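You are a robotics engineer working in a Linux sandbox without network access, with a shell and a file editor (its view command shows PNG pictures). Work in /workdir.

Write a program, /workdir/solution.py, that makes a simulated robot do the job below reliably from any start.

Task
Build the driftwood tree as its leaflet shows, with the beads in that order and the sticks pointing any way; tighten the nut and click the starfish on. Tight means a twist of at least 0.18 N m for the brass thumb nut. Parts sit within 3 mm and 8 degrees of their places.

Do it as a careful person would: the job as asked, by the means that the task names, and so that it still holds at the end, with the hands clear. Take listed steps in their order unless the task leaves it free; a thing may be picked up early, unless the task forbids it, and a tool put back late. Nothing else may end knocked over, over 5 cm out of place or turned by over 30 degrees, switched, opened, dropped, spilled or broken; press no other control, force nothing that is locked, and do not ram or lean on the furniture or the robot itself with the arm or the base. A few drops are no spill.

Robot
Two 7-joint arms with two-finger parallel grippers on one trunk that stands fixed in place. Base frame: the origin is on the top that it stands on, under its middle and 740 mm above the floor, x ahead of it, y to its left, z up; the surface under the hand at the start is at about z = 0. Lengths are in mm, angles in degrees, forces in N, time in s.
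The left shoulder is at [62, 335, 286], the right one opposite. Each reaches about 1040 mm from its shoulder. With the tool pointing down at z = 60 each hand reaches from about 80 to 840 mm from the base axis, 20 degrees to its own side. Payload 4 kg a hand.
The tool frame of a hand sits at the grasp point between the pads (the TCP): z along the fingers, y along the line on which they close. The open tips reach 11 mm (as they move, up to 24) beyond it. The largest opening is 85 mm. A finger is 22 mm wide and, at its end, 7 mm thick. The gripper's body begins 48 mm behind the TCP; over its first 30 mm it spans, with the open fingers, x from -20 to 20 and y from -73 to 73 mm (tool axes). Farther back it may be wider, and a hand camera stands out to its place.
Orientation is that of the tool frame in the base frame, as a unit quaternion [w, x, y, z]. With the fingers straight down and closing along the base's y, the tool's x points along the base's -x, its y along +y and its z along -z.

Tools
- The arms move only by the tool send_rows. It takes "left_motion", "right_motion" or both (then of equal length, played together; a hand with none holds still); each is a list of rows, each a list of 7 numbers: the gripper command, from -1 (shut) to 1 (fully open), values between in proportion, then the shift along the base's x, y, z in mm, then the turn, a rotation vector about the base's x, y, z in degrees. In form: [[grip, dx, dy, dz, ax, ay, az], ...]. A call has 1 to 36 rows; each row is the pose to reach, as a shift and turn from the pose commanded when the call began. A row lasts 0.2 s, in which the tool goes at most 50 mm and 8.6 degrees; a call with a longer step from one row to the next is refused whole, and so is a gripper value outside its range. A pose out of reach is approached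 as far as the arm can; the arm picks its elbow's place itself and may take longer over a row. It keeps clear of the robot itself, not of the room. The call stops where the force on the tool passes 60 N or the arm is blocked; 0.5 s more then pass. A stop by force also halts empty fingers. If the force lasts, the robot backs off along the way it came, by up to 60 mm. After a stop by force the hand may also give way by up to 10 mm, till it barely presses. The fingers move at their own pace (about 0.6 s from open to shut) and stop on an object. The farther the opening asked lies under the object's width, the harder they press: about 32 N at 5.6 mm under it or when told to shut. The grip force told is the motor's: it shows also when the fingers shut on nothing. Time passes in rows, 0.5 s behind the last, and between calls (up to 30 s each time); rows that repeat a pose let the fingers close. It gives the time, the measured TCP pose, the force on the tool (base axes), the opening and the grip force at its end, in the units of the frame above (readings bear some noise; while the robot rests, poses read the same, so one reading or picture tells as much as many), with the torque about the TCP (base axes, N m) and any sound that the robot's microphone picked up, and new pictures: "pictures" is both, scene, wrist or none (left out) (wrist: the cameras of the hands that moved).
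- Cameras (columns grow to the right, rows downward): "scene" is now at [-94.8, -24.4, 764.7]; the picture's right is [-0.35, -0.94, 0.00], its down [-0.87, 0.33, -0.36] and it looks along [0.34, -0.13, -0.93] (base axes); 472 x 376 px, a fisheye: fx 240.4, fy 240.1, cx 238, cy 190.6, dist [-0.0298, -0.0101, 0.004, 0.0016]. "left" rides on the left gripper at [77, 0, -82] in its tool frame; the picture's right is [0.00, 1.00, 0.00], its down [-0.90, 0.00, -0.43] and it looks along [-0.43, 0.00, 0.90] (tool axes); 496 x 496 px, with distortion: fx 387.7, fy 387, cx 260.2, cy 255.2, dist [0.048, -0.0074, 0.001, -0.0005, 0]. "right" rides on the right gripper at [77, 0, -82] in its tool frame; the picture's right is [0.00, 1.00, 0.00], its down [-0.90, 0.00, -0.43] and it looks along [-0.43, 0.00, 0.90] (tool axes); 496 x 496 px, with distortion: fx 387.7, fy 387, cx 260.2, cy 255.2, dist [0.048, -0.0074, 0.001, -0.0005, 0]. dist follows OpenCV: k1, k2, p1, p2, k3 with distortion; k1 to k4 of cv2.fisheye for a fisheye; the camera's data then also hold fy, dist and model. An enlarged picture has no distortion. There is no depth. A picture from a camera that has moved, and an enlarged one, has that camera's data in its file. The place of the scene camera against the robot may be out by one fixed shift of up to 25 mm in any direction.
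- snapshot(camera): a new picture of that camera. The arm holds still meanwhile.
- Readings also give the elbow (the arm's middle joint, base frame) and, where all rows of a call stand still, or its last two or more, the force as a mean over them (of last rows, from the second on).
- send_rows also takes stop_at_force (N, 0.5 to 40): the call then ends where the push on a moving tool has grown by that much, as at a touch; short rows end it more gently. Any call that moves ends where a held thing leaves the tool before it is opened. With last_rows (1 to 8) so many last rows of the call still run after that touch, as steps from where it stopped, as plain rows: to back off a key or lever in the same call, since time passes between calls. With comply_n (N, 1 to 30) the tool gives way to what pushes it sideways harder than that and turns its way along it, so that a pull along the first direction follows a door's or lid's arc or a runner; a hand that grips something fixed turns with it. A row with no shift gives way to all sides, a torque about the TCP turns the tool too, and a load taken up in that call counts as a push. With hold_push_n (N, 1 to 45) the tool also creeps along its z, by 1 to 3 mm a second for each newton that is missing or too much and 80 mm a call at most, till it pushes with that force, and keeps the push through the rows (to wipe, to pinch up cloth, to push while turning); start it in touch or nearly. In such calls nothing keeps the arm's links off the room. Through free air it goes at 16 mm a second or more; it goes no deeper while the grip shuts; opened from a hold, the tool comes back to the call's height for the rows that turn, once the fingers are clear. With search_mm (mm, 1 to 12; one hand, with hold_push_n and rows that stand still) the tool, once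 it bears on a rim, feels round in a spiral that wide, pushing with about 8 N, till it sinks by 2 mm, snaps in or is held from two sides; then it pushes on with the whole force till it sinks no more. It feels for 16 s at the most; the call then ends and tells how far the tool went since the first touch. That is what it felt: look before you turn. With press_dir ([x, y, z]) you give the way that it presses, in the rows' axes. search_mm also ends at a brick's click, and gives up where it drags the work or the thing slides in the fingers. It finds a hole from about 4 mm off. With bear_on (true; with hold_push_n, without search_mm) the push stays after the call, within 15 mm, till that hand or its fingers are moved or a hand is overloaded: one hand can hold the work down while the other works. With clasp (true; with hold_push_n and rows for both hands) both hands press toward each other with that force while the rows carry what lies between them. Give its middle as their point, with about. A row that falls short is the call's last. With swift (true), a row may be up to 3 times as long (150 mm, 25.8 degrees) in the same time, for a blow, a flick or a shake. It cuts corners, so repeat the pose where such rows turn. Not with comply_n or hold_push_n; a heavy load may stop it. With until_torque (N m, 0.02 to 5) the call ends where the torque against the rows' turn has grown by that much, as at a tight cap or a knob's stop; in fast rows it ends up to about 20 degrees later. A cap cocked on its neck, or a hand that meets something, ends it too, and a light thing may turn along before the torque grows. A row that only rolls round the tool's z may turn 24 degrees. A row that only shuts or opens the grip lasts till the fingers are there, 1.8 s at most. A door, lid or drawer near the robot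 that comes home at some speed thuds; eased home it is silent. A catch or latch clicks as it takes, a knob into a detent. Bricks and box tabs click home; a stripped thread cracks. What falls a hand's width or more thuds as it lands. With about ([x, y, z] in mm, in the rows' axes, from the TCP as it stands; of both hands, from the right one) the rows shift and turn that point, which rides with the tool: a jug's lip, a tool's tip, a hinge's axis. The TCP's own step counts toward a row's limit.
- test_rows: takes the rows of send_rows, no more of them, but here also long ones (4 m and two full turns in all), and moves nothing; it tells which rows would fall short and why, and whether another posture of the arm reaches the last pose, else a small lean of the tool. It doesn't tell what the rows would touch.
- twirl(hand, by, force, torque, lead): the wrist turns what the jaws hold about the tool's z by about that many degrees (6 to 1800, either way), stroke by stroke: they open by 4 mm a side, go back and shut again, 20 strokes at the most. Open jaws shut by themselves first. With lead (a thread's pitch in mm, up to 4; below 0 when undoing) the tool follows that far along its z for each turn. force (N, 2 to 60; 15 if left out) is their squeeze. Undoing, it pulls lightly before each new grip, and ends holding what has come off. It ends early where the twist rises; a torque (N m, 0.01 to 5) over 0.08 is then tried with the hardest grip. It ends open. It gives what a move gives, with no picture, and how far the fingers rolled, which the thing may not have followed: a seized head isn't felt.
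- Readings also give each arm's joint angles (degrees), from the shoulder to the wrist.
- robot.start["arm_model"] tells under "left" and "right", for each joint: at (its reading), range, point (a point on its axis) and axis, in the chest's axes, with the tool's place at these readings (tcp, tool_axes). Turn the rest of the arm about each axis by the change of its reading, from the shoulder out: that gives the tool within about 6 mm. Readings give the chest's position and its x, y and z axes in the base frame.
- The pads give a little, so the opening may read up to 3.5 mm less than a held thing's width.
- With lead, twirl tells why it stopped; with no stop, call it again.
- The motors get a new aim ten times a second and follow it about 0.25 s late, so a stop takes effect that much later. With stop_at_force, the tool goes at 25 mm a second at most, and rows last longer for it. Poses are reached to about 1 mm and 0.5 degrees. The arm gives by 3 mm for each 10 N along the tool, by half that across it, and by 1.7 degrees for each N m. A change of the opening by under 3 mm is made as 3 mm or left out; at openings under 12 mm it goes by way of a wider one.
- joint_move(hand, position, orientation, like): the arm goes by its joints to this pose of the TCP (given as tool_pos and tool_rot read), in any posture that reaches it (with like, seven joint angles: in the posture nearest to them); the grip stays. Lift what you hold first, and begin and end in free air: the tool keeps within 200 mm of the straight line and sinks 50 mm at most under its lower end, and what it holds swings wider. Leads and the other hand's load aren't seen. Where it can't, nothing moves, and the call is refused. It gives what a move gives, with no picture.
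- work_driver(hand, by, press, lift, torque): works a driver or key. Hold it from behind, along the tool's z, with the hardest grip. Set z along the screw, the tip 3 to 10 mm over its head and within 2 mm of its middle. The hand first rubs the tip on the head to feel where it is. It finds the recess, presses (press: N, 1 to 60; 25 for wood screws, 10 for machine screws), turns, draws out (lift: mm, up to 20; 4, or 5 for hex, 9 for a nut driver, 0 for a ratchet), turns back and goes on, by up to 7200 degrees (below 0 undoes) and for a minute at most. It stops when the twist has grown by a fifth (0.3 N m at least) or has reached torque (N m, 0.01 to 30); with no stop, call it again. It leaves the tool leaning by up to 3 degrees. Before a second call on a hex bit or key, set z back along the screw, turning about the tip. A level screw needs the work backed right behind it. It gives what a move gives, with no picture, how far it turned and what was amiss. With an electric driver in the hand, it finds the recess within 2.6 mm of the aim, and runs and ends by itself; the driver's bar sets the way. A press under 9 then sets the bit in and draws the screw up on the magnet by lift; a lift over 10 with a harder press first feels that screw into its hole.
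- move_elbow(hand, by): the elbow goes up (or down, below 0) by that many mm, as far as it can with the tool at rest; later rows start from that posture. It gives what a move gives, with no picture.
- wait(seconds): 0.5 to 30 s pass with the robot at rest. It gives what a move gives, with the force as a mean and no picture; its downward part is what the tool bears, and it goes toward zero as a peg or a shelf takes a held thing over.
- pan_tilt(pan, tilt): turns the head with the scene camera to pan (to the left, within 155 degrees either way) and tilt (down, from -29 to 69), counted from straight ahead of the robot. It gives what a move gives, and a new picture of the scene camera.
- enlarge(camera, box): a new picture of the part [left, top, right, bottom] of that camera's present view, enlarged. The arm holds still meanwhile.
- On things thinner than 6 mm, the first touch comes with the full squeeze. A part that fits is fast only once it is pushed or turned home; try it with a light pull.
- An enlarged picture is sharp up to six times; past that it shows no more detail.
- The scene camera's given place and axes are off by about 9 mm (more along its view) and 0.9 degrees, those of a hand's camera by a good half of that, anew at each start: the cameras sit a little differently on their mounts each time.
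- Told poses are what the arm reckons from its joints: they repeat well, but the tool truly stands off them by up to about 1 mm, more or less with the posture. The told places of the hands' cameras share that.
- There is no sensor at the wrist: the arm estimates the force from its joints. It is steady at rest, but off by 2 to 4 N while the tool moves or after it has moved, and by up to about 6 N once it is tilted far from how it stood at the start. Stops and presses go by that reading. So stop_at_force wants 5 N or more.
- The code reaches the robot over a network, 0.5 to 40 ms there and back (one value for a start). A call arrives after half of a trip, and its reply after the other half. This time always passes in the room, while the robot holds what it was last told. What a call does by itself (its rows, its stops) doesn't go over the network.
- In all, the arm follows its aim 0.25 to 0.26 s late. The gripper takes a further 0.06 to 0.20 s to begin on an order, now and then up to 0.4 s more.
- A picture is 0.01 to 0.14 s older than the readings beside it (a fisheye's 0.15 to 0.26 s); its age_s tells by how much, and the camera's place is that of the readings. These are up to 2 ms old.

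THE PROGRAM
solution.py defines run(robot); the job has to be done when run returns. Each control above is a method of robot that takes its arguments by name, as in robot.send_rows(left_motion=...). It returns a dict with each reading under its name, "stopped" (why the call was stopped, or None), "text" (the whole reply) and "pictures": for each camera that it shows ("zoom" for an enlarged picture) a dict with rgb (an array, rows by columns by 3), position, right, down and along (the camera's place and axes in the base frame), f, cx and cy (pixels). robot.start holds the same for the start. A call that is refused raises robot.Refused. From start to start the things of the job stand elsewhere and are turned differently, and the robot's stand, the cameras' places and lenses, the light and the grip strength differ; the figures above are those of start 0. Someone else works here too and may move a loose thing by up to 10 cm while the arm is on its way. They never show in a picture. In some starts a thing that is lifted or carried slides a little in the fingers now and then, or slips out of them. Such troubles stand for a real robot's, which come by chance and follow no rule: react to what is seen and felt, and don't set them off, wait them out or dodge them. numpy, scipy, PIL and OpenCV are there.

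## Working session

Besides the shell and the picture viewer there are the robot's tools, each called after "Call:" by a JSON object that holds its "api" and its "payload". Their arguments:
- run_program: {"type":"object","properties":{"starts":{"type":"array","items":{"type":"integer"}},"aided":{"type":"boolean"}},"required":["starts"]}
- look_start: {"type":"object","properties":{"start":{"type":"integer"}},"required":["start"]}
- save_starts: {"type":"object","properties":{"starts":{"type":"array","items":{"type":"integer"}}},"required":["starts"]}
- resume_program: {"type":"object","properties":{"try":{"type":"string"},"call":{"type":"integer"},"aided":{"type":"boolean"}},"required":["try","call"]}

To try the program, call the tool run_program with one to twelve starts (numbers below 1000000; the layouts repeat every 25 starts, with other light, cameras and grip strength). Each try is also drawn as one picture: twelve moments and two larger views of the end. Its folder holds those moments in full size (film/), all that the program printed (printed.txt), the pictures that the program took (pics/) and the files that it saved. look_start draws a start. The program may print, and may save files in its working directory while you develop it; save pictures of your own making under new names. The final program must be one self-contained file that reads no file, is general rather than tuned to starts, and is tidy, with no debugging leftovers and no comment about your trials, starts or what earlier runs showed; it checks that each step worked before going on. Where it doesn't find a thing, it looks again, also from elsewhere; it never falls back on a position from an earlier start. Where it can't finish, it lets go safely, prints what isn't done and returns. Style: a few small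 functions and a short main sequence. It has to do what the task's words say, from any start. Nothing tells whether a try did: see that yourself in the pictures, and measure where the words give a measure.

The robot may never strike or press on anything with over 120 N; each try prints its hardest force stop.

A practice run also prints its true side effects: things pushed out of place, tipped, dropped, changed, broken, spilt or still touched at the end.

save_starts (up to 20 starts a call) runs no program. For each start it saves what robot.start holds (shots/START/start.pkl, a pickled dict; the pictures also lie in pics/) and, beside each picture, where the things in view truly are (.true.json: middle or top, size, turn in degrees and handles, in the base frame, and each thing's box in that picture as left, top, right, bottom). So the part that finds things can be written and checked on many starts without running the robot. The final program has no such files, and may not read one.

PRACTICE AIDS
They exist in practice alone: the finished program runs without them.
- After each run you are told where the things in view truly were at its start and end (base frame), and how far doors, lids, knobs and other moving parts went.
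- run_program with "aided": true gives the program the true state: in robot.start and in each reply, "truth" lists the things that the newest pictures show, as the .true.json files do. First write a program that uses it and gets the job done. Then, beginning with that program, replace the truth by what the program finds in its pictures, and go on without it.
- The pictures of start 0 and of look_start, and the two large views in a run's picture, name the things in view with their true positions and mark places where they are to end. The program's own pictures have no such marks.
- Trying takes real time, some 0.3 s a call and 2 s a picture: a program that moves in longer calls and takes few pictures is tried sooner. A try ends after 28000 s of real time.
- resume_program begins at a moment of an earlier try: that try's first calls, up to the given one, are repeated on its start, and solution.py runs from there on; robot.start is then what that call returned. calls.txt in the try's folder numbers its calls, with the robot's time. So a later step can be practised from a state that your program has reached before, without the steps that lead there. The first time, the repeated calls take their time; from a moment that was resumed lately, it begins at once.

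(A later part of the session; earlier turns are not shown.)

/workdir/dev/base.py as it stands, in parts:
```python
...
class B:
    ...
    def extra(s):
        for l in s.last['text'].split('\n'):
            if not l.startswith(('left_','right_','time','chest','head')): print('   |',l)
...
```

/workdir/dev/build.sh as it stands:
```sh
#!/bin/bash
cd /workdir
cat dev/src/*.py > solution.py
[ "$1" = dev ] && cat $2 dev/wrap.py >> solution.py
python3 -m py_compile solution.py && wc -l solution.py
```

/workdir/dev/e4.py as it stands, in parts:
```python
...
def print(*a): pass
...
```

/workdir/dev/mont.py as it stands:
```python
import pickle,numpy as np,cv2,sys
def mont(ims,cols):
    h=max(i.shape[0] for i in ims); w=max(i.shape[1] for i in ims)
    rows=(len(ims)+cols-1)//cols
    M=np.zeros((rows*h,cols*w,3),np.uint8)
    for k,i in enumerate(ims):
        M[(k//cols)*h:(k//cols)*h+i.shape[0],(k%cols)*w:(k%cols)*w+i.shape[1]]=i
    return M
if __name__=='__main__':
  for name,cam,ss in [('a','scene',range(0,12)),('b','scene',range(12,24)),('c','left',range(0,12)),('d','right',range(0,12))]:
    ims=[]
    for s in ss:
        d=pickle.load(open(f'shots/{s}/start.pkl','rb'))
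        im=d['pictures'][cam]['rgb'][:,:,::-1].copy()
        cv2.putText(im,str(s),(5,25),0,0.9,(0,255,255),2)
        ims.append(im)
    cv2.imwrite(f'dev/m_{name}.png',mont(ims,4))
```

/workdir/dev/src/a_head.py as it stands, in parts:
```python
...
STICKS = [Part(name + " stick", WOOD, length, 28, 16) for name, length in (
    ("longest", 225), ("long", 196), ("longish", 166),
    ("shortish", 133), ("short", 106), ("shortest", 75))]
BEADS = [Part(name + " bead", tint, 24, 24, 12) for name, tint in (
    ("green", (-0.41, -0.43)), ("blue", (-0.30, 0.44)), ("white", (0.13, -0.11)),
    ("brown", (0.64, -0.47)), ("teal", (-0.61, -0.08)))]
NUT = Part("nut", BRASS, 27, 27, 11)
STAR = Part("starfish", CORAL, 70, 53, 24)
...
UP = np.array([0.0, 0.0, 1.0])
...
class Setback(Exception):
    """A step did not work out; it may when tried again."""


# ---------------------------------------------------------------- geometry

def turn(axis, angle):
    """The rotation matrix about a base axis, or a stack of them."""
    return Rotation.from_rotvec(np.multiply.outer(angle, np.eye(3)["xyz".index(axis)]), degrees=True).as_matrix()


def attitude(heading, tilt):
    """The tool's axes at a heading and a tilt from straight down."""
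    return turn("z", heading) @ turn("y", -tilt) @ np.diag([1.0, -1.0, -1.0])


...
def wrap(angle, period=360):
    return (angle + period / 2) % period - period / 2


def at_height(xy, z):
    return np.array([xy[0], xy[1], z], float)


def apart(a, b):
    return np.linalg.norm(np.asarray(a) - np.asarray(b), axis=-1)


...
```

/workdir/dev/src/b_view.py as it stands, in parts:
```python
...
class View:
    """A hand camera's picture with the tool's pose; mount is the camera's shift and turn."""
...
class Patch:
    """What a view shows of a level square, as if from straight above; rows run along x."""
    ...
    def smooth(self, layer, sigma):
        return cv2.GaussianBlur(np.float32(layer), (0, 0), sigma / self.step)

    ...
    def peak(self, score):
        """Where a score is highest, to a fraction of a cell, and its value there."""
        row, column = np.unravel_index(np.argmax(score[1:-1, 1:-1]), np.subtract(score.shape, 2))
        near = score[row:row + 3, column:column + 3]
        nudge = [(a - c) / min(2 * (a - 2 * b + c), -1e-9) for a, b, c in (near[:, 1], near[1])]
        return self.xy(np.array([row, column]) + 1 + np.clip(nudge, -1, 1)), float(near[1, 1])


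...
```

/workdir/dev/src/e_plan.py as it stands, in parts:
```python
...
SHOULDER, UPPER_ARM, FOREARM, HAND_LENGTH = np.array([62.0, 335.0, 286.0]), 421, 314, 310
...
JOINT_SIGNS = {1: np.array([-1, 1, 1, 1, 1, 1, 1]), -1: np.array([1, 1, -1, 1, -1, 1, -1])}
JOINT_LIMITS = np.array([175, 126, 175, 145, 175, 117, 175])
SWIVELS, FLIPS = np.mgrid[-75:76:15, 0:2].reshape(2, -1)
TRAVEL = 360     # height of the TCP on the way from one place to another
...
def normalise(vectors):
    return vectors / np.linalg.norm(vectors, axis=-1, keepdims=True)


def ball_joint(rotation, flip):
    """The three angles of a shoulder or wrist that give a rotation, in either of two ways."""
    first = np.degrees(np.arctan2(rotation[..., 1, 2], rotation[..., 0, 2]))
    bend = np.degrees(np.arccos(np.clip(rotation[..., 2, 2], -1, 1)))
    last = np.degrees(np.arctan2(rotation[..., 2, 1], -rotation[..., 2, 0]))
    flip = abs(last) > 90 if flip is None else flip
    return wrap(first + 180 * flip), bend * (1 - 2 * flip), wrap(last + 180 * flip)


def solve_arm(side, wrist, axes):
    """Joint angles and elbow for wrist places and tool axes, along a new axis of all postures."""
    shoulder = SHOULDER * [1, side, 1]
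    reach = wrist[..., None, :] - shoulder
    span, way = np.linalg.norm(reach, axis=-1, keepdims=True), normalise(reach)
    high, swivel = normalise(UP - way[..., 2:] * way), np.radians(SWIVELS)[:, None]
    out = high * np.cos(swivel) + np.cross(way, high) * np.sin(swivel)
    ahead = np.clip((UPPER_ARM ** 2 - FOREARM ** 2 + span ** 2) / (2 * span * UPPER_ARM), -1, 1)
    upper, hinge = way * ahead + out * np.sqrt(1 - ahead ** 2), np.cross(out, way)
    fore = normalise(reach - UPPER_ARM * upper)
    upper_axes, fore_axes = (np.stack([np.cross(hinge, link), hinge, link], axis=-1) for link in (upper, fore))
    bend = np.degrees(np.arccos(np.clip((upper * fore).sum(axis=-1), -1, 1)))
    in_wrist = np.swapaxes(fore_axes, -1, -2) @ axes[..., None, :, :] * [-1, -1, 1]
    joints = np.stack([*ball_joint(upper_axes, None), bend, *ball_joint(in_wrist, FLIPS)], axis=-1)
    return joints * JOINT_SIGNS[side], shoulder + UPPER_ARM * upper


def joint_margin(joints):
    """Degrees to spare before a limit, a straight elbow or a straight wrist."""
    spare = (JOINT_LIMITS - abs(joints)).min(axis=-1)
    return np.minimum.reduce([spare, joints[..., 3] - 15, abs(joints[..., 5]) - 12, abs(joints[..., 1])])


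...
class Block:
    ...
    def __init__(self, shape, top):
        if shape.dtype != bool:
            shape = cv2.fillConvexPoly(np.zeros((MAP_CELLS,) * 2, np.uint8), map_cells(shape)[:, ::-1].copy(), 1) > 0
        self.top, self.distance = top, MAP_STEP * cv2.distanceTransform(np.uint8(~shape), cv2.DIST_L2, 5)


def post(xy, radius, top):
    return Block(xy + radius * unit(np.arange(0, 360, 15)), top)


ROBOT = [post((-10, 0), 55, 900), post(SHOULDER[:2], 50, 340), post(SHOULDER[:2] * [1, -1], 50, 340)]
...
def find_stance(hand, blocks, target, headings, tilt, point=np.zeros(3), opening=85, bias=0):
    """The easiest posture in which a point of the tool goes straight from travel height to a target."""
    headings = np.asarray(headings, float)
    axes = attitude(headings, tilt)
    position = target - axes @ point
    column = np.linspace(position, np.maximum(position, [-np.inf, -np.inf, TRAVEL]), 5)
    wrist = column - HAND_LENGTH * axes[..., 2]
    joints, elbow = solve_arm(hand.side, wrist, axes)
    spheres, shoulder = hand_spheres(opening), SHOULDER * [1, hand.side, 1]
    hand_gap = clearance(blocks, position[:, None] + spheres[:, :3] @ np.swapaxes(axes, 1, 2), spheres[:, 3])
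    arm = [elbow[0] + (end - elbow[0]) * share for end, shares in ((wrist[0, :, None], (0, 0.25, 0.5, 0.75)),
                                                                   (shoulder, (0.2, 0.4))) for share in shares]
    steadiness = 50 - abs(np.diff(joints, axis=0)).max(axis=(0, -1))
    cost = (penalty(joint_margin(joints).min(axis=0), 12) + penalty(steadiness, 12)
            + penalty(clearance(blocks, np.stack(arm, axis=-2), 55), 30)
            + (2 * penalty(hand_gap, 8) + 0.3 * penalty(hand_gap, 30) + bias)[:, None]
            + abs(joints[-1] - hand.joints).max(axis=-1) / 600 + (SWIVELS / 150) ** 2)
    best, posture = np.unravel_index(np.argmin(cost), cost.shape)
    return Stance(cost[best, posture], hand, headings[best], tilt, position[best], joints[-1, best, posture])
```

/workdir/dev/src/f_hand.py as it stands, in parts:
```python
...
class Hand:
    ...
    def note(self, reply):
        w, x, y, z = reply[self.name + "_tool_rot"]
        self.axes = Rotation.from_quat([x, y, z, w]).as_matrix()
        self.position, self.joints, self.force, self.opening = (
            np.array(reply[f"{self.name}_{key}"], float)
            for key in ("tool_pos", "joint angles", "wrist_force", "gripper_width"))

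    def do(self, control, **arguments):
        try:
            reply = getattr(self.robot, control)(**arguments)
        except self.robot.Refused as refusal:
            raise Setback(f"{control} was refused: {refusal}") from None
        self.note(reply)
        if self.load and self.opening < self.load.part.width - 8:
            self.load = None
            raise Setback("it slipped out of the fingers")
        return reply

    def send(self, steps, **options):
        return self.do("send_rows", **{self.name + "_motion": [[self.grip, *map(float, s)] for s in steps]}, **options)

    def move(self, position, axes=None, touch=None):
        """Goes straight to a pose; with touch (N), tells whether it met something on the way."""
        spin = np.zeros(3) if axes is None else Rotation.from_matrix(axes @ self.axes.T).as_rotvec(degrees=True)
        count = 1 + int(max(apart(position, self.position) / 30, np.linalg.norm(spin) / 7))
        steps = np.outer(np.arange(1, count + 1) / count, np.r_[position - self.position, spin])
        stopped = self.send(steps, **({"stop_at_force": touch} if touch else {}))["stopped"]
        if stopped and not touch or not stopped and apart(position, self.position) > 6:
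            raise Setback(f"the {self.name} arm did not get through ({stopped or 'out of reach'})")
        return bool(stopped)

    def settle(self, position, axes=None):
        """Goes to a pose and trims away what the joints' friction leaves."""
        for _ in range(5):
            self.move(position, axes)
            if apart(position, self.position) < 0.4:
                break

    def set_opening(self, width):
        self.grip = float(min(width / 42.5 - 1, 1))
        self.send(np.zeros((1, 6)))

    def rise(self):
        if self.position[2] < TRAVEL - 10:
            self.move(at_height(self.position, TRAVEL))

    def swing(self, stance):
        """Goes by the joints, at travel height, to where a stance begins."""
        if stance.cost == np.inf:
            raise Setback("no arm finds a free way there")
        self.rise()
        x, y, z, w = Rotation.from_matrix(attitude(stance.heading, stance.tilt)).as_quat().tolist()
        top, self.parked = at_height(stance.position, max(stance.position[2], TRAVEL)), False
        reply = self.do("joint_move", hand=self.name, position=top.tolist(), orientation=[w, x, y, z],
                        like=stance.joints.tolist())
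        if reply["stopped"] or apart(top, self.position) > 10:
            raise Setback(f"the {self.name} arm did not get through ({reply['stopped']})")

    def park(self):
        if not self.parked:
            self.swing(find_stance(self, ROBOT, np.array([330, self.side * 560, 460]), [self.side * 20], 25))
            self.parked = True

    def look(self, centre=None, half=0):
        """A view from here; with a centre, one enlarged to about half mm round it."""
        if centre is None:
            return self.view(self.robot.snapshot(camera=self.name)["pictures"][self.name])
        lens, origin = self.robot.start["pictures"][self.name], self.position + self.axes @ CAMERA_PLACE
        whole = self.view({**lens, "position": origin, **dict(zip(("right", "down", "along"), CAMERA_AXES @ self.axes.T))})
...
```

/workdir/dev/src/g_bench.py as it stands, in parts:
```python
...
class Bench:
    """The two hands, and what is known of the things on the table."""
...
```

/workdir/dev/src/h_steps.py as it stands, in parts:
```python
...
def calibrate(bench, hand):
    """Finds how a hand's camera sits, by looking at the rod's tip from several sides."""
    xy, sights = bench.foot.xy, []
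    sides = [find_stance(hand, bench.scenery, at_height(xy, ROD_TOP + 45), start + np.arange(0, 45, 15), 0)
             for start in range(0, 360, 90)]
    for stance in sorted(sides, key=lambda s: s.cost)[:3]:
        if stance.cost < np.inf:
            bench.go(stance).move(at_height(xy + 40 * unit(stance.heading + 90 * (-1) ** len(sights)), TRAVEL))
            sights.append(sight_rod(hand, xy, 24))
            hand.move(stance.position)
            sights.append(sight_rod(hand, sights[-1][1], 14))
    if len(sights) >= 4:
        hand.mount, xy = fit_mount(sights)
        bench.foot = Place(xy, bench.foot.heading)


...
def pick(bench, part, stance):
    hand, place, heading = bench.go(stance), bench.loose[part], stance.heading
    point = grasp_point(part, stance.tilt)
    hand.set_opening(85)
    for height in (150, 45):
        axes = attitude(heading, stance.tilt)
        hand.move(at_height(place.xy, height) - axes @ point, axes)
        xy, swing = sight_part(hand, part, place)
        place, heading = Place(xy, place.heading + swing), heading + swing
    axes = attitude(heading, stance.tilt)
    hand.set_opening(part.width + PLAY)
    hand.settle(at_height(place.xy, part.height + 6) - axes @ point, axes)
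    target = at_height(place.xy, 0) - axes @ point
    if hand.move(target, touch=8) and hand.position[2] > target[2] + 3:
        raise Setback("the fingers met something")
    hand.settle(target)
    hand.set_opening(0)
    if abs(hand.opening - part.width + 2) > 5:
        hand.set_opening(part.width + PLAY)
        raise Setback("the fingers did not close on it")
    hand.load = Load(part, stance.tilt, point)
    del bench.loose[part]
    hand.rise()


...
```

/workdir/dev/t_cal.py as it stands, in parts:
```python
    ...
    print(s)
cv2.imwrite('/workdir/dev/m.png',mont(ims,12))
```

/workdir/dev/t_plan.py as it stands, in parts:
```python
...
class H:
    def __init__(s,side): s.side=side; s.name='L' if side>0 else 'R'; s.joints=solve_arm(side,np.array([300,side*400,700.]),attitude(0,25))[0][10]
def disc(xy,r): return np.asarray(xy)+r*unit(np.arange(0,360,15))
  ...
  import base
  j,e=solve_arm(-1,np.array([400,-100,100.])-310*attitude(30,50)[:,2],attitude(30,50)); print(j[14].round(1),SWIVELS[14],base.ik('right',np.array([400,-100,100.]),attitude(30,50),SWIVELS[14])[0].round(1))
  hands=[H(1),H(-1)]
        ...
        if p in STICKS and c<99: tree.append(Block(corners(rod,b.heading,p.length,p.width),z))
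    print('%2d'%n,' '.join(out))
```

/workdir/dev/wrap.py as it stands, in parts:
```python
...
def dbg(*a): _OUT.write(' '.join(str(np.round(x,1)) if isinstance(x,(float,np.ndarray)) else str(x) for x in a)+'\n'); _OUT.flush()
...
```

```bash
cd /workdir && cat > dev/lm.py <<'E'
# montage of logged views: lm.py RUNPREFIX tagregex [slice] [size] [cols]
import sys,glob,pickle,re,cv2,numpy as np
sys.path.insert(0,'/workdir/dev')
from mont import mont
L=[]
for f in sorted(glob.glob(f'/workdir/runs/{sys.argv[1]}*/log.pkl')):
    L+=[dict(e,run=f.split('/')[-2].split('start')[1]) for e in pickle.load(open(f,'rb')) if re.search(sys.argv[2],e['tag'])]
sl=slice(*[int(x) if x else None for x in sys.argv[3].split(':')]) if len(sys.argv)>3 else slice(None)
sz=int(sys.argv[4]) if len(sys.argv)>4 else 300
ims=[]
for e in L[sl]:
    im=e['picture']['rgb'][...,::-1]; s=sz/max(im.shape); im=cv2.resize(im,None,fx=s,fy=s,interpolation=cv2.INTER_AREA)
    cv2.putText(im,'%s:%d %s'%(e['run'],e['n'],e['tag'].split('<')[0]),(3,13),0,0.42,(0,255,255),1); ims.append(im)
print(len(L)); cv2.imwrite('/workdir/dev/m.png',mont(ims,int(sys.argv[5]) if len(sys.argv)>5 else min(len(ims),1900//sz)))
E
python3 dev/lm.py 010 'thread' : 300 5; cut -c1-120 runs/010_start0/dev.txt | sed -n '76,135p' | cut -d'q' -f1; ls -la runs/010_start0/log.pkl; du -sh runs/010_start0
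```

```text
20
92 r move<settle<thread t 140.8 [312.6 -65.8 255.7] w 25.9 F [ 0.5 -0.7  0.9] 
93 r move<settle<thread t 141.5 [313.9 -65.1 255.8] w 25.9 F [-0.8  0.2 -0.1] 
94 r move<settle<thread t 142.2 [313.7 -66.4 255.8] w 25.9 F [ 0.3  0.  -0.2] 
96 r move<thread t 143.8 [312.8 -65.9 229.6] w 25.9 F [-1.  -1.2  0.7] 
98 r move<thread t 150.7 [313.2 -65.9  69. ] w 25.9 F [-2.6 -1.3  2. ] 
99 r set_opening<let_go<thread t 151.8 [314.4 -66.3  69.2] w 41.9 F [ 0.2 -0.4 -0.4] 
100 r move<thread t 152.6 [319.9 -76.8  94.4] w 41.9 F [-0.2 -1.3 -3. ] 
101 r move<rise<thread t 154.9 [319.8 -76.6 360.5] w 41.9 F [ 0.9  0.6 -1.9] 
   stance right cost 0.6 head 75.0 tilt 50 [ 456.6 -476.1   24.9] [-76  35 -49  80 -22  90 107]
103 r swing<go<_go<pick<fetch t 157.2 [ 456.6 -477.2  360.1] w 41.9 F [ 1.1  0.8 -1.4] 
104 r set_opening<pick<fetch t 158.3 [ 456.6 -476.3  360.1] w 85.1 F [-0.8 -1.6 -0.5] 
105 r move<pick<fetch t 160.2 [ 457.1 -475.4  174.5] w 85.1 F [ 1.  -1.1  1.3] 
107 r move<pick<fetch t 161.6 [ 448.1 -482.7   69.5] w 85.1 F [-0.7  1.1  1.5] 
109 r set_opening<pick<fetch t 162.7 [ 447.9 -482.7   69.6] w 38.4 F [-0.7  1.2  1.8] 
110 r move<settle<pick<fetch t 163.5 [ 448.6 -482.8   43. ] w 38.4 F [-0.4 -0.5  1.4] 
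111 r move<settle<pick<fetch t 164.2 [ 449.6 -483.5   43.1] w 38.4 F [-0.9 -0.5  1. ] 
112 r move<settle<pick<fetch t 165.0 [ 448.1 -483.1   43.2] w 38.4 F [-0.3 -0.7  0. ] 
113 r move<settle<pick<fetch t 165.7 [ 449.3 -483.7   43.6] w 38.4 F [-0.5 -0.1 -1. ] 
114 r move<settle<pick<fetch t 166.4 [ 448.5 -482.9   42. ] w 38.4 F [-0.9  0.2 -0.3] 
115 r move<pick<fetch t 167.6 [ 448.9 -482.3   25.2] w 38.4 F [-0.2 -0.2  1. ] 
116 r move<settle<pick<fetch t 168.3 [ 449.6 -483.9   25.4] w 38.4 F [-0.6  0.6  0.3] 
117 r move<settle<pick<fetch t 169.0 [ 448.6 -483.4   24.2] w 38.4 F [ 0.1 -1.2  1.1] 
118 r move<settle<pick<fetch t 169.8 [ 448.9 -482.5   25.2] w 38.4 F [ 0.6 -0.8 -0.4] 
119 r move<settle<pick<fetch t 170.5 [ 448.5 -483.6   25.1] w 38.4 F [ 0.6 -0.8 -0.8] 
120 r move<settle<pick<fetch t 171.2 [ 448.9 -482.2   24.2] w 38.4 F [ 0.8 -0.9 -0.7] 
121 r set_opening<pick<fetch t 172.3 [ 448.9 -482.3   25.1] w 22.7 F [ 0.8 -0.7 -0.9] 
122 r move<rise<pick<fetch t 175.2 [ 449.1 -482.4  359.2] w 22.7 F [-1.  -1.3 -2.9] 
   stance right cost 0.3 head 135.0 tilt 50 [315.9 -64.3  84.9] [-25  30 -59  93 -24  83 107]
123 r swing<go<_go<thread t 178.2 [315.4 -64.4 360.2] w 22.4 F [ 2.8 -0.8 -1.9] 
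124 r move<thread t 179.5 [360.  -70.9 263.7] w 22.4 F [-0.3 -1.   0.7] 
127 r move<thread t 180.6 [315.8 -64.6 263.8] w 22.4 F [ 0.4 -1.9 -1.8] 
128 r move<settle<thread t 181.3 [314.8 -64.3 255.7] w 22.4 F [-0.1 -1.5 -0.6] 
129 r move<settle<thread t 182.0 [316.2 -64.6 256.6] w 22.4 F [-1.4 -2.   0.2] 
130 r move<settle<thread t 182.8 [316.  -64.8 255.4] w 22.4 F [-2.3 -1.1  0.3] 
131 r move<settle<thread t 183.5 [315.2 -64.4 256.5] w 22.4 F [-1.5 -1.3  0.6] 
132 r move<settle<thread t 184.2 [315.7 -64.8 256. ] w 22.4 F [ 0.2 -0.5 -0.1] 
134 r move<thread t 185.6 [315.2 -63.7 233.2] w 22.4 F [ 0.8 -1.4  1.3] 
136 r move<thread t 192.0 [315.3 -64.6  85.3] w 22.4 F [-2.6 -0.3  2.7] 
137 r set_opening<let_go<thread t 192.9 [316.5 -64.2  85.6] w 38.4 F [ 0.  -0.8  0. ] 
138 r move<thread t 193.8 [324.8 -72.5 110.9] w 38.4 F [ 0.7  0.7 -1.9] 
139 r move<rise<thread t 196.3 [324.9 -72.6 360.1] w 38.4 F [ 0.1 -0.9 -2.4] 
   stance left cost 1.6 head 263.8 tilt 50 [ 184.1 -250.3   24.8] [102  17  45 103 -69  40  80]
141 r swing<park<go<_go<pick t 202.6 [ 330.3 -560.1  460. ] w 38.4 F [0.4 0.8 0.6] 
142 l swing<go<_go<pick<fetch t 207.7 [ 184.2 -250.8  360.1] w 85.1 F [ 1.   0.2 -2.5] 
143 l set_opening<pick<fetch t 208.4 [ 184.4 -250.6  360. ] w 85.1 F [ 1.   0.3 -2.6] 
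144 l move<pick<fetch t 210.5 [ 183.9 -249.7  174.6] w 85.1 F [-2.1  0.7 -1.4] 
146 l move<pick<fetch t 211.9 [ 175.9 -257.1   69.6] w 85.1 F [-2.   1.5 -3. ] 
148 l set_opening<pick<fetch t 213.1 [ 175.8 -257.1   70.2] w 42.4 F [-1.4  0.4 -1.9] 
149 l move<settle<pick<fetch t 213.8 [ 178.1 -255.9   46.7] w 42.4 F [-0.3  0.6 -2.3] 
150 l move<settle<pick<fetch t 214.6 [ 175.8 -256.1   46.5] w 42.4 F [-1.5  1.7 -0.9] 
151 l move<settle<pick<fetch t 215.3 [ 178.  -255.4   46.6] w 42.4 F [-0.9  1.4 -2.6] 
152 l move<settle<pick<fetch t 216.0 [ 177.5 -256.7   46.8] w 42.4 F [-1.   2.2 -3. ] 
153 l move<settle<pick<fetch t 216.7 [ 177.  -256.2   46.7] w 42.4 F [-2.1  0.3 -2.5] 
154 l move<pick<fetch t 218.1 [ 177.4 -256.4   24.9] w 42.4 F [-1.2  0.9 -1.2] 
155 l move<settle<pick<fetch t 218.8 [ 177.3 -256.2   24.9] w 42.4 F [-1.2  0.8 -1.2] 
156 l set_opening<pick<fetch t 220.4 [ 177.4 -256.3   25.2] w 25.9 F [-1.4  0.8  0.4] 
157 l move<rise<pick<fetch t 223.4 [ 177.1 -256.   360.6] w 25.9 F [-0.4  1.  -2.8] 
   stance left cost 0.5 head 225.0 tilt 50 [315.5 -48.7  96.8] [ 27  25   0  85 -47  90 117]
158 l swing<go<_go<thread t 227.2 [315.8 -48.9 360. ] w 25.9 F [-1.6 -1.  -3.6] 
159 l move<thread t 228.6 [322.6  -4.5 263.4] w 25.9 F [ 1.1 -1.1 -2.8] 
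-rw-r--r-- 1 agent agent 38418150 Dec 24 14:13 runs/010_start0/log.pkl
56M	runs/010_start0
```

View /workdir/dev/m.png

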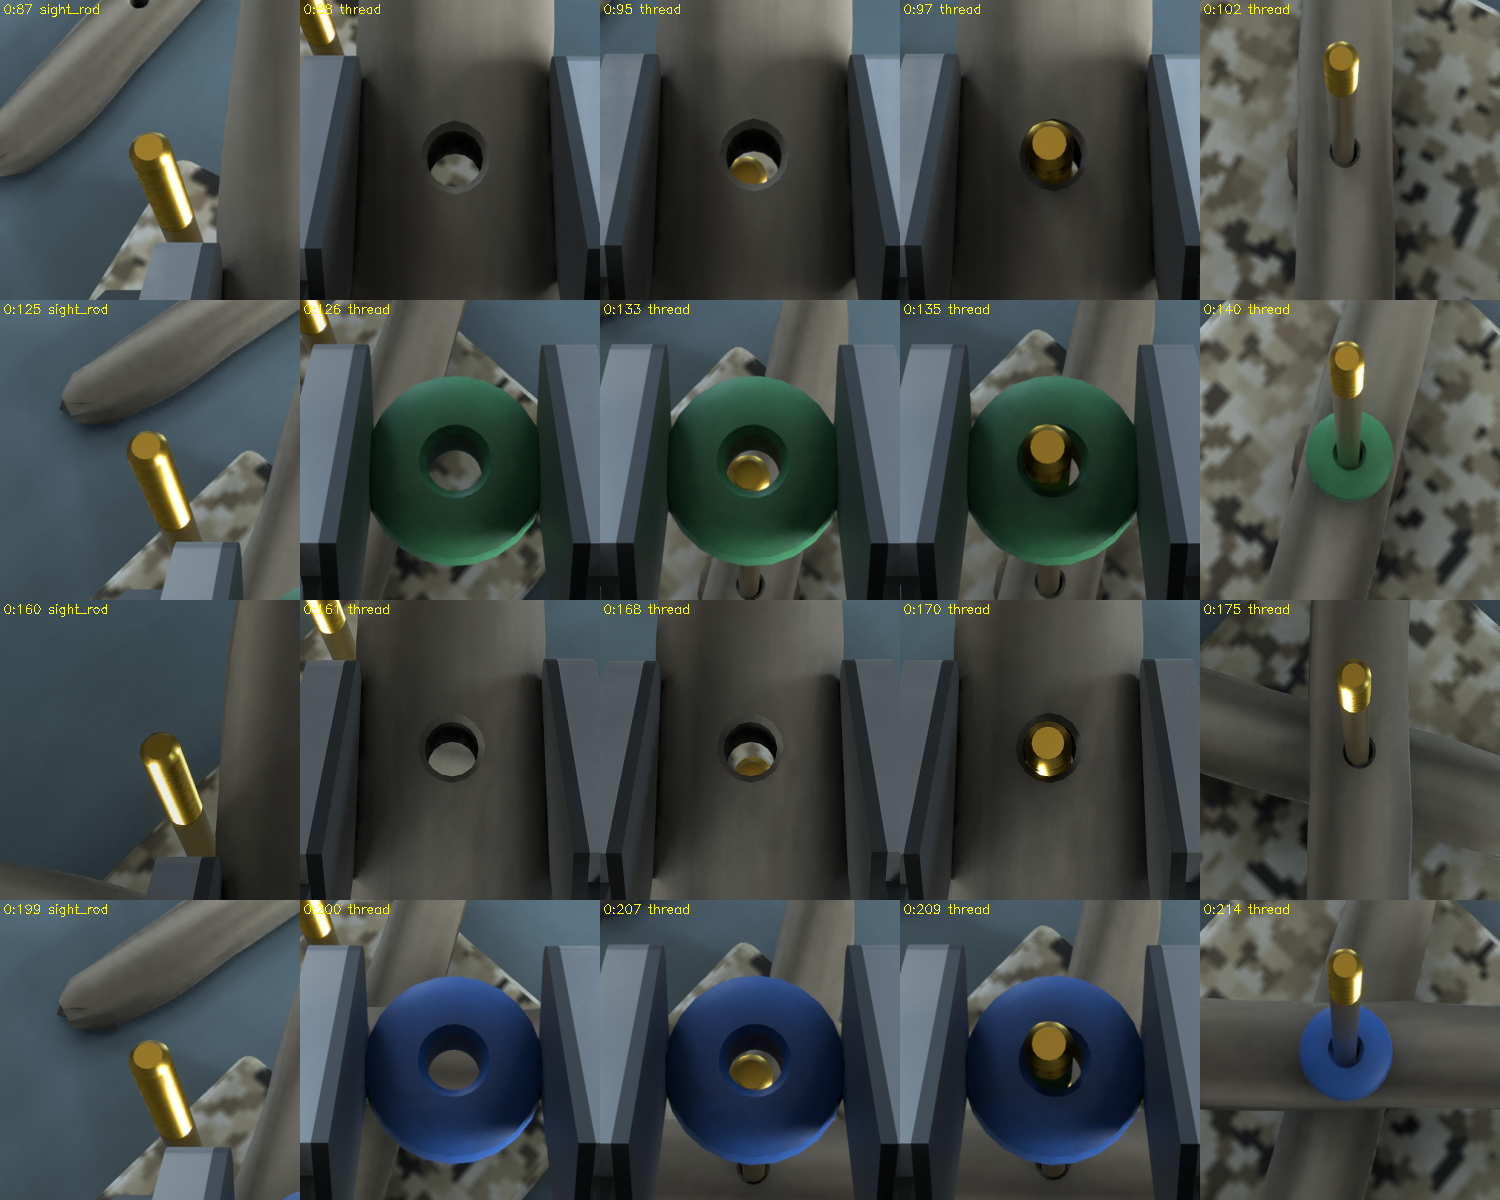

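```bash
cd /workdir
python3 - <<'E'
s=open('dev/src/e_plan.py').read()
s=s.replace("SWIVELS, FLIPS = np.mgrid[-75:76:15, 0:2].reshape(2, -1)","SWIVELS = np.arange(-75, 76, 15)")
s=s.replace("JOINT_LIMITS = np.array([175, 126, 175, 145, 175, 117, 175])","JOINT_LIMITS = np.array([175, 126, 175, 145, 140, 117, 175])")
old=s[s.index('def ball_joint'):s.index('def solve_arm')]
s=s.replace(old,'''def ball_joint(rotation):
    """The three angles of a shoulder or wrist that give a rotation."""
    return np.degrees([np.arctan2(rotation[..., 1, 2], rotation[..., 0, 2]),
                       np.arccos(np.clip(rotation[..., 2, 2], -1, 1)),
                       np.arctan2(rotation[..., 2, 1], -rotation[..., 2, 0])])


''')
s=s.replace('''    joints = np.stack([*ball_joint(upper_axes, None), bend, *ball_joint(in_wrist, FLIPS)], axis=-1)
''','''    pan, lean, roll = ball_joint(upper_axes)
    back = abs(roll) > 90
    joints = np.stack([wrap(pan + 180 * back), np.where(back, -lean, lean), wrap(roll + 180 * back),
                       bend, *ball_joint(in_wrist)], axis=-1)
''')
s=s.replace("abs(joints[..., 5]) - 12","joints[..., 5] - 12")
s=s.replace("MAP_STEP * cv2.distanceTransform(np.uint8(~shape), cv2.DIST_L2, 5)","MAP_STEP * cv2.distanceTransform(np.uint8(~shape), cv2.DIST_L2, 5).clip(0, 999)")
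open('dev/src/e_plan.py','w').write(s)
s=open('dev/t_plan.py').read()
s=s.replace("  j,e=solve_arm(-1","  #j,e=solve_arm(-1").replace("attitude(0,25))[0][10]","attitude(0,25))[0][5]")
s=s.replace("    print('%2d'%n,' '.join(out))","    print(n,sum('*' in o for o in out),end='; ')")
open('dev/t_plan.py','w').write(s)
E
cd dev; python3 -W ignore t_plan.py; echo; python3 - <<'E'
from t_plan import *
# shoulder branch: how often does 'back' switch along a column, and range of pan
for side in (1,-1):
  for xy in [(200,120),(230,330),(430,70),(380,560)]:
    j,_=solve_arm(side,at_height((xy[0],xy[1]*side),450)-310*attitude(-20*side,25)[:,2],attitude(-20*side,25)); print(side,xy,j[5].round(),j[7].round())
E
```

```text
0 2; 1 1; 2 4; 3 4; 4 2; 5 1; 6 2; 7 4; 8 4; 9 2; 10 0; 11 3; 12 2; 13 3; 14 1; 15 3; 16 3; 17 3; 18 0; 19 1; 20 2; 21 2; 22 3; 23 2; 24 3; 
1 (200, 120) [ 85. -19.   0. 101.  23.  88. -64.] [ 33. -24. -26. 101.   5.  81. -38.]
1 (230, 330) [-42. -34.   0. 106. -22.  95.  57.] [-77. -36.  -7. 106. -30. 107.  82.]
1 (430, 70) [ 42.   2.  -0.  83.  10.  71. -23.] [-67. -17. -85.  83. -18.  73.   0.]
1 (380, 560) [-54.   3.   0.  83. -24.  87.  74.] [-165.  -17.  -86.   83.  -43.  100.   92.]
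-1 (200, 120) [ 85. -19.  -0. 101.  23.  88. -64.] [137. -24.  26. 101.  36. 101. -86.]
-1 (230, 330) [-42. -34.  -0. 106. -22.  95.  57.] [ -6. -36.   7. 106.  -9.  88.  31.]
-1 (430, 70) [ 42.   2.  -0.  83.  10.  71. -23.] [151. -17.  85.  83.  35.  80. -45.]
-1 (380, 560) [-54.   3.  -0.  83. -24.  87.  74.] [ 57. -17.  86.  83.  -2.  82.  52.]
```

```bash
cd /workdir && python3 - <<'E'
s=open('dev/src/e_plan.py').read()
s=s.replace("SWIVELS = np.arange(-75, 76, 15)","SWIVELS, FLIPS = np.mgrid[-75:76:15, 0:2].reshape(2, -1)")
s=s.replace("[175, 126, 175, 145, 140, 117, 175]","[175, 126, 175, 145, 130, 117, 175]")
old=s[s.index('def ball_joint'):s.index('def solve_arm')]
s=s.replace(old,'''def ball_joint(rotation, flip=None):
    """The three angles of a shoulder or wrist that give a rotation, in either of two ways."""
    first = np.degrees(np.arctan2(rotation[..., 1, 2], rotation[..., 0, 2]))
    bend = np.degrees(np.arccos(np.clip(rotation[..., 2, 2], -1, 1)))
    last = np.degrees(np.arctan2(rotation[..., 2, 1], -rotation[..., 2, 0]))
    flip = abs(last) > 90 if flip is None else flip
    return wrap(first + 180 * flip), bend * (1 - 2 * flip), wrap(last + 180 * flip)


''')
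old=s[s.index('    pan, lean, roll ='):s.index('    return joints * JOINT')]
s=s.replace(old,"    joints = np.stack([*ball_joint(upper_axes), bend, *ball_joint(in_wrist, FLIPS)], axis=-1)\n")
s=s.replace("joints[..., 5] - 12, abs(joints[..., 1])]","abs(joints[..., 5]) - 10]")
s=s.replace("abs(np.diff(joints, axis=0))","abs(np.diff(joints[..., 3:], axis=0))")
open('dev/src/e_plan.py','w').write(s)

s=open('dev/src/f_hand.py').read()
old=s[s.index('    def send('):s.index('    def set_opening')]
s=s.replace(old,'''    def send(self, steps, **options):
        return self.do("send_rows", **{self.name + "_motion": [[self.grip, *map(float, s)] for s in steps]}, **options)

    def move(self, position, axes=None, touch=None):
        """Goes straight to a pose; with touch (N), tells whether it met something on the way."""
        axes = self.aim[1] if axes is None else axes
        way = np.r_[position - self.aim[0], Rotation.from_matrix(axes @ self.aim[1].T).as_rotvec(degrees=True)]
        count = 1 + int(max(np.linalg.norm(way[:3]) / 30, np.linalg.norm(way[3:]) / 7))
        steps = np.outer(np.arange(1, count + 1) / count, way)
        stopped = self.send(steps, **({"stop_at_force": touch} if touch else {}))["stopped"]
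        if stopped and touch:
            return True
        if stopped or apart(position, self.position) > 5:
            raise Setback(f"the {self.name} arm did not get through ({stopped or 'out of reach'})")
        self.aim = position, axes
        return False

''')
s=s.replace('''        self.position, self.joints, self.force, self.opening = (
            np.array(reply[f"{self.name}_{key}"], float)
            for key in ("tool_pos", "joint angles", "wrist_force", "gripper_width"))
''','''        self.position, self.joints, self.force, self.opening = (
            np.array(reply[f"{self.name}_{key}"], float)
            for key in ("tool_pos", "joint angles", "wrist_force", "gripper_width"))
        self.aim = self.position, self.axes
''')
s=s.replace('''        self.grip = float(min(width / 42.5 - 1, 1))
        self.send(np.zeros((1, 6)))
''','''        self.grip, aim = float(min(width / 42.5 - 1, 1)), self.aim
        self.send(np.zeros((1, 6)))
        self.aim = aim
''')
s=s.replace("self.move(at_height(self.position, TRAVEL))","self.move(at_height(self.aim[0], TRAVEL))")
old=s[s.index('    def swing('):s.index('    def park')]
s=s.replace(old,'''    def swing(self, stance):
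        """Goes by the joints, at travel height, to where a stance begins."""
        if stance.cost == np.inf:
            raise Setback("no arm finds a free way there")
        self.rise()
        self.parked = False
        try:
            self.joint_move(stance)
        except NoWay:
            self.joint_move(find_stance(self, ROBOT, np.array([420, self.side * 250, 450]), [0], 25))
            self.joint_move(stance)

    def joint_move(self, stance):
        top, axes = at_height(stance.position, max(stance.position[2], TRAVEL)), attitude(stance.heading, stance.tilt)
        quaternion = np.roll(Rotation.from_matrix(axes).as_quat(), 1)
        reply = self.do("joint_move", hand=self.name, position=top.tolist(), orientation=quaternion.tolist(),
                        like=stance.joints.tolist())
        if reply["stopped"] or apart(top, self.position) > 5:
            raise Setback(f"the {self.name} arm did not get through ({reply['stopped']})")
        self.aim = top, axes

''')
s=s.replace('raise Setback(f"{control} was refused','raise NoWay(f"{control} was refused')
open('dev/src/f_hand.py','w').write(s)
s=open('dev/src/a_head.py').read()
s=s.replace('''tried again."""
''','''tried again."""


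class NoWay(Setback):
    """The robot refused a move."""
''')
open('dev/src/a_head.py','w').write(s)
s=open('dev/src/h_steps.py').read()
s=s.replace("    hand.settle(target)\n","").replace("hand.settle(","hand.move(")
open('dev/src/h_steps.py','w').write(s)
E
cd dev; python3 -W ignore t_plan.py; cat > x_jm.py <<'E'

def fk(side,q):
    q=q*JOINT_SIGNS[side]
    A=turn('z',q[0])@turn('y',q[1])@turn('z',q[2]); B=A@turn('y',q[3]); C=B@turn('z',q[4])@turn('y',q[5])@turn('z',q[6]+180)
    return SHOULDER*[1,side,1]+421*A[:,2]+314*B[:,2]+310*C[:,2],C
def run(robot):
    bench=Bench(robot); rng=np.random.default_rng(1)
    for h in bench.hands: h.rise()
    h=bench.hands[1]; bench.hands[0].park(); n=0; res=[]
    while n<90:
        xy=rng.uniform([100,-600],[560,250]); tilt=rng.choice([0,50,50,50])
        st=find_stance(h,ROBOT+[post((62,335),70,800)],at_height(xy,25),[rng.uniform(0,360)],tilt)
        if st.cost>3: continue
        n+=1; q0=h.joints.copy()
        P=np.array([fk(-1,q0+(st.joints-q0)*s)[0] for s in np.linspace(0,1,15)])
        d=normalise(P[-1]-P[0]); dev=np.linalg.norm(np.cross(P-P[0],d),axis=1).max(); sink=min(P[0,2],P[-1,2])-P[:,2].min()
        t0=robot.start['time']; how='direct'
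        try: h.joint_move(st)
        except NoWay:
            how='via'
            try: h.swing(st)
            except Setback: how='FAIL'
        res.append((how,round(dev),round(sink),int(abs(h.joints-st.joints).max())))
        if how!='direct': dbg('  ##',res[-1],q0.round(),st.joints.round())
    for k in('direct','via','FAIL'): print(k,sum(r[0]==k for r in res),[r[1:] for r in res if r[0]==k and (k!='direct' or r[1]>190 or r[2]>45 or r[3]>25)])
E
./build.sh dev dev/x_jm.py
```

```text
0 1; 1 1; 2 4; 3 3; 4 2; 5 1; 6 1; 7 2; 8 1; 9 1; 10 0; 11 2; 12 2; 13 2; 14 0; 15 2; 16 2; 17 1; 18 1; 19 0; 20 1; 21 2; 22 2; 23 1; 24 2; 908 solution.py
```

Call:
{"api": "run_program", "payload": {"starts": [0]}}

```text
start 0: the program ran to its end; ended at 725 s after 96 calls; force stops 0; side effects: none; picture: runs/011_start0/film.png
truly, at the start (base frame, mm): stone foot middle [306.0, -57.0, 114.0], turned -87.0 degrees; longest driftwood stick middle [452.0, 123.0, 8.0], turned -81.0 degrees; green sea glass bead middle [451.0, -472.0, 6.0], turned -167.0 degrees; long driftwood stick middle [175.0, -268.0, 8.0], turned 85.0 degrees; longish driftwood stick middle [190.0, 49.0, 8.0], turned -97.0 degrees; white sea glass bead middle [436.0, -225.0, 6.0], turned 9.0 degrees; shortish driftwood stick middle [352.0, -302.0, 8.0], turned 152.0 degrees; short driftwood stick middle [350.0, 241.0, 8.0], turned -74.0 degrees; shortest driftwood stick middle [152.0, 192.0, 8.0], turned 46.0 degrees; brass thumb nut middle [465.0, -66.0, 6.0], turned 88.0 degrees; starfish topper middle [521.0, -385.0, 8.0], turned -97.0 degrees; driftwood tree leaflet middle [637.0, -60.0, 133.0], turned -89.0 degrees
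truly, at the end (base frame, mm): stone foot middle [306.0, -57.0, 114.0], turned -87.0 degrees; longest driftwood stick middle [452.0, 123.0, 8.0], turned -81.0 degrees; green sea glass bead middle [451.0, -472.0, 6.0], turned -167.0 degrees; long driftwood stick middle [175.0, -268.0, 8.0], turned 85.0 degrees; blue sea glass bead middle [370.0, -381.0, 6.0], turned 43.0 degrees; longish driftwood stick middle [190.0, 49.0, 8.0], turned -97.0 degrees; white sea glass bead middle [436.0, -225.0, 6.0], turned 9.0 degrees; shortish driftwood stick middle [352.0, -302.0, 8.0], turned 152.0 degrees; short driftwood stick middle [350.0, 241.0, 8.0], turned -74.0 degrees; shortest driftwood stick middle [152.0, 192.0, 8.0], turned 46.0 degrees; brass thumb nut middle [465.0, -66.0, 6.0], turned 88.0 degrees; starfish topper middle [521.0, -385.0, 8.0], turned -97.0 degrees; driftwood tree leaflet middle [637.0, -60.0, 133.0], turned -89.0 degrees; keeper cottage middle [270.0, 535.0, 19.0], turned -90.0 degrees
direct 89 [(318, 154, 4), (258, 0, 3), (384, 0, 4), (142, 93, 3), (161, 151, 1), (163, 157, 2), (156, 135, 2), (115, 54, 1), (134, 130, 2), (60, 53, 2), (77, 56, 2), (88, 85, 2), (275, 1, 15), (238, 39, 2), (328, 138, 2), (355, 1, 0), (217, 0, 3), (401, 141, 3), (471, 77, 3), (95, 92, 1), (327, 0, 3), (453, 179, 3), (55, 50, 2), (271, 0, 2), (502, 0, 6), (396, 67, 2), (401, 57, 7), (530, 0, 3), (396, 71, 3), (88, 77, 2), (417, 142, 4), (108, 46, 0), (63, 49, 2), (195, 15, 5), (379, 0, 2), (354, 0, 7), (353, 0, 5), (137, 115, 4), (134, 120, 1), (144, 113, 0)]
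via 0 []
FAIL 1 [(189, 0, 166)]
```

```bash
cd /workdir && grep -B9 -A3 '##' runs/011_start0/dev.txt | cut -c1-220
```

```text
53 r joint_move t 418.4 [ 353.5 -126.2  359.9] w 85.1 F [ 0.  -0.2 -1.6] q [-21  45 -65  75  -6 103 109] 
54 r joint_move t 425.0 [535.6 -48.4 360.2] w 85.1 F [-0.8 -0.7 -1. ] q [30 35 -2 48  1 97 -8] 
   SETBACK joint_move was refused: it found no way there; nothing moved
55 joint_move REFUSED
   SETBACK joint_move was refused: it found no way there; nothing moved
56 joint_move<swing REFUSED
57 r joint_move<swing t 427.8 [ 420.  -250.   450.1] w 85.1 F [ 0.3  1.  -1.5] q [ 22 -10   3  94   9  72 -20] 
   SETBACK joint_move was refused: it found no way there; nothing moved
58 joint_move<swing REFUSED
  ## ('FAIL', 189, 0, 166) [30. 35. -2. 48.  1. 97. -8.] [-11. -11.  88. 117. -17. 105. 146.]
59 r joint_move t 436.6 [ 552.6 -597.7  360.2] w 85.1 F [-1.   1.1  0.3] q [-16  28  56  92 106 -84 -73] 
60 r joint_move t 438.2 [ 394.1 -560.2  359.7] w 85.1 F [-0.3 -0.2 -0.7] q [-12  20  77 109 118 -96 -53] 
61 r joint_move t 452.1 [ 443.3 -492.5  360.3] w 85.1 F [-1.3 -0.4 -0.9] q [ 102  -19   76  120 -109  -80   67] 
```

```bash
cd /workdir && cat >> dev/src/c_find.py <<'E'


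def find_rings(view, centre, radii):
    """The middle of round edges of these radii near a point at their height, or None."""
    patch = Patch(view, centre, max(radii) + 9, 0.15, fingers=True)
    along_x, along_y = np.gradient(patch.smooth(np.nan_to_num(patch.colours), 0.2), patch.step, axis=(0, 1))
    edges, offsets = ((along_x + 1j * along_y) ** 2).sum(axis=2), patch.offsets(max(radii) + 1) @ [1, 1j]
    edges /= abs(edges) + 0.15 ** 2
    weight = sum(np.exp(-((abs(offsets) - radius) / 0.25) ** 2) for radius in radii)
    kernel = weight * np.exp(2j * np.angle(offsets)) / weight.sum()
    xy, score = patch.peak(sum(cv2.filter2D(np.float32(side(edges)), -1, np.float32(side(kernel)))
                               for side in (np.real, np.imag)))
    return xy, score
E
cat > dev/t_hole.py <<'E'
import sys,glob,pickle,re; sys.path.insert(0,'/workdir/dev')
exec(''.join(open(f).read() for f in sorted(glob.glob('/workdir/dev/src/[abcde]_*.py'))))
from mont import mont
PARTS={p.name:p for p in STICKS+BEADS+[NUT,STAR]}
def entries(pat,tag):
    for f in sorted(glob.glob(f'/workdir/runs/{pat}*/log.pkl')):
        for e in pickle.load(open(f,'rb')):
            if re.search(tag,e['tag']): yield f.split('/')[-2].split('start')[1],e,View(e['picture'],e['pose'],e['opening'],e['tint'],e['mount'])
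if __name__=='__main__':
  for run,e,v in entries(sys.argv[1],'^thread'):
    if e['load']:
        p=PARTS[e['load'][0]]; c=e['pose'][0]+e['pose'][1]@e['load'][2]+UP*(p.height-.5)
        out=[]
        for radii in((3.6,4.6),(3.6,),(4.6,)):
            xy,sc=find_rings(v,c,radii); h=normalise(e['pose'][1][:2,2]); d=xy-c[:2]
            out.append('%5.1f %5.1f (%.2f)'%(d@h,d@[-h[1],h[0]],sc))
        print(run,e['n'],p.name[:8],*out,sep=' | ')
E
cd dev; python3 -W ignore t_hole.py 010
```

```text
0 | 88 | longest  |  -1.1  -0.9 (0.67) |  -1.3  -0.9 (0.76) |  -1.1  -0.8 (0.62)
0 | 95 | longest  |  -0.7  -1.0 (0.73) |  -0.8  -1.0 (0.87) |  -0.6  -0.9 (0.63)
0 | 97 | longest  |  -0.4  -1.2 (0.71) |  -0.5  -1.1 (0.73) |  -0.4  -1.2 (0.69)
0 | 126 | green be |  -1.4  -0.8 (0.87) |  -1.5  -0.8 (0.88) |  -1.3  -0.8 (0.87)
0 | 133 | green be |  -1.7  -0.9 (0.88) |  -1.8  -0.9 (0.90) |  -1.7  -1.0 (0.87)
0 | 135 | green be |  -1.5  -0.6 (0.77) |  -0.7   0.0 (0.74) |  -1.6  -0.6 (0.85)
0 | 161 | long sti |   0.9   0.2 (0.60) |   0.8   0.2 (0.85) |   1.0   0.2 (0.42)
0 | 168 | long sti |   0.4   0.5 (0.55) |   0.1   0.6 (0.84) |  -0.8   1.5 (0.40)
0 | 170 | long sti |   0.4   0.5 (0.76) |   0.1   0.7 (0.88) |   0.5   0.5 (0.71)
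0 | 200 | blue bea |  -1.5  -0.7 (0.90) |  -1.6  -0.7 (0.91) |  -1.4  -0.7 (0.88)
0 | 207 | blue bea |  -1.8  -0.9 (0.89) |  -1.9  -0.9 (0.93) |  -1.7  -0.9 (0.89)
0 | 209 | blue bea |  -1.5  -0.7 (0.77) |  -0.5  -0.1 (0.77) |  -1.5  -0.7 (0.86)
```

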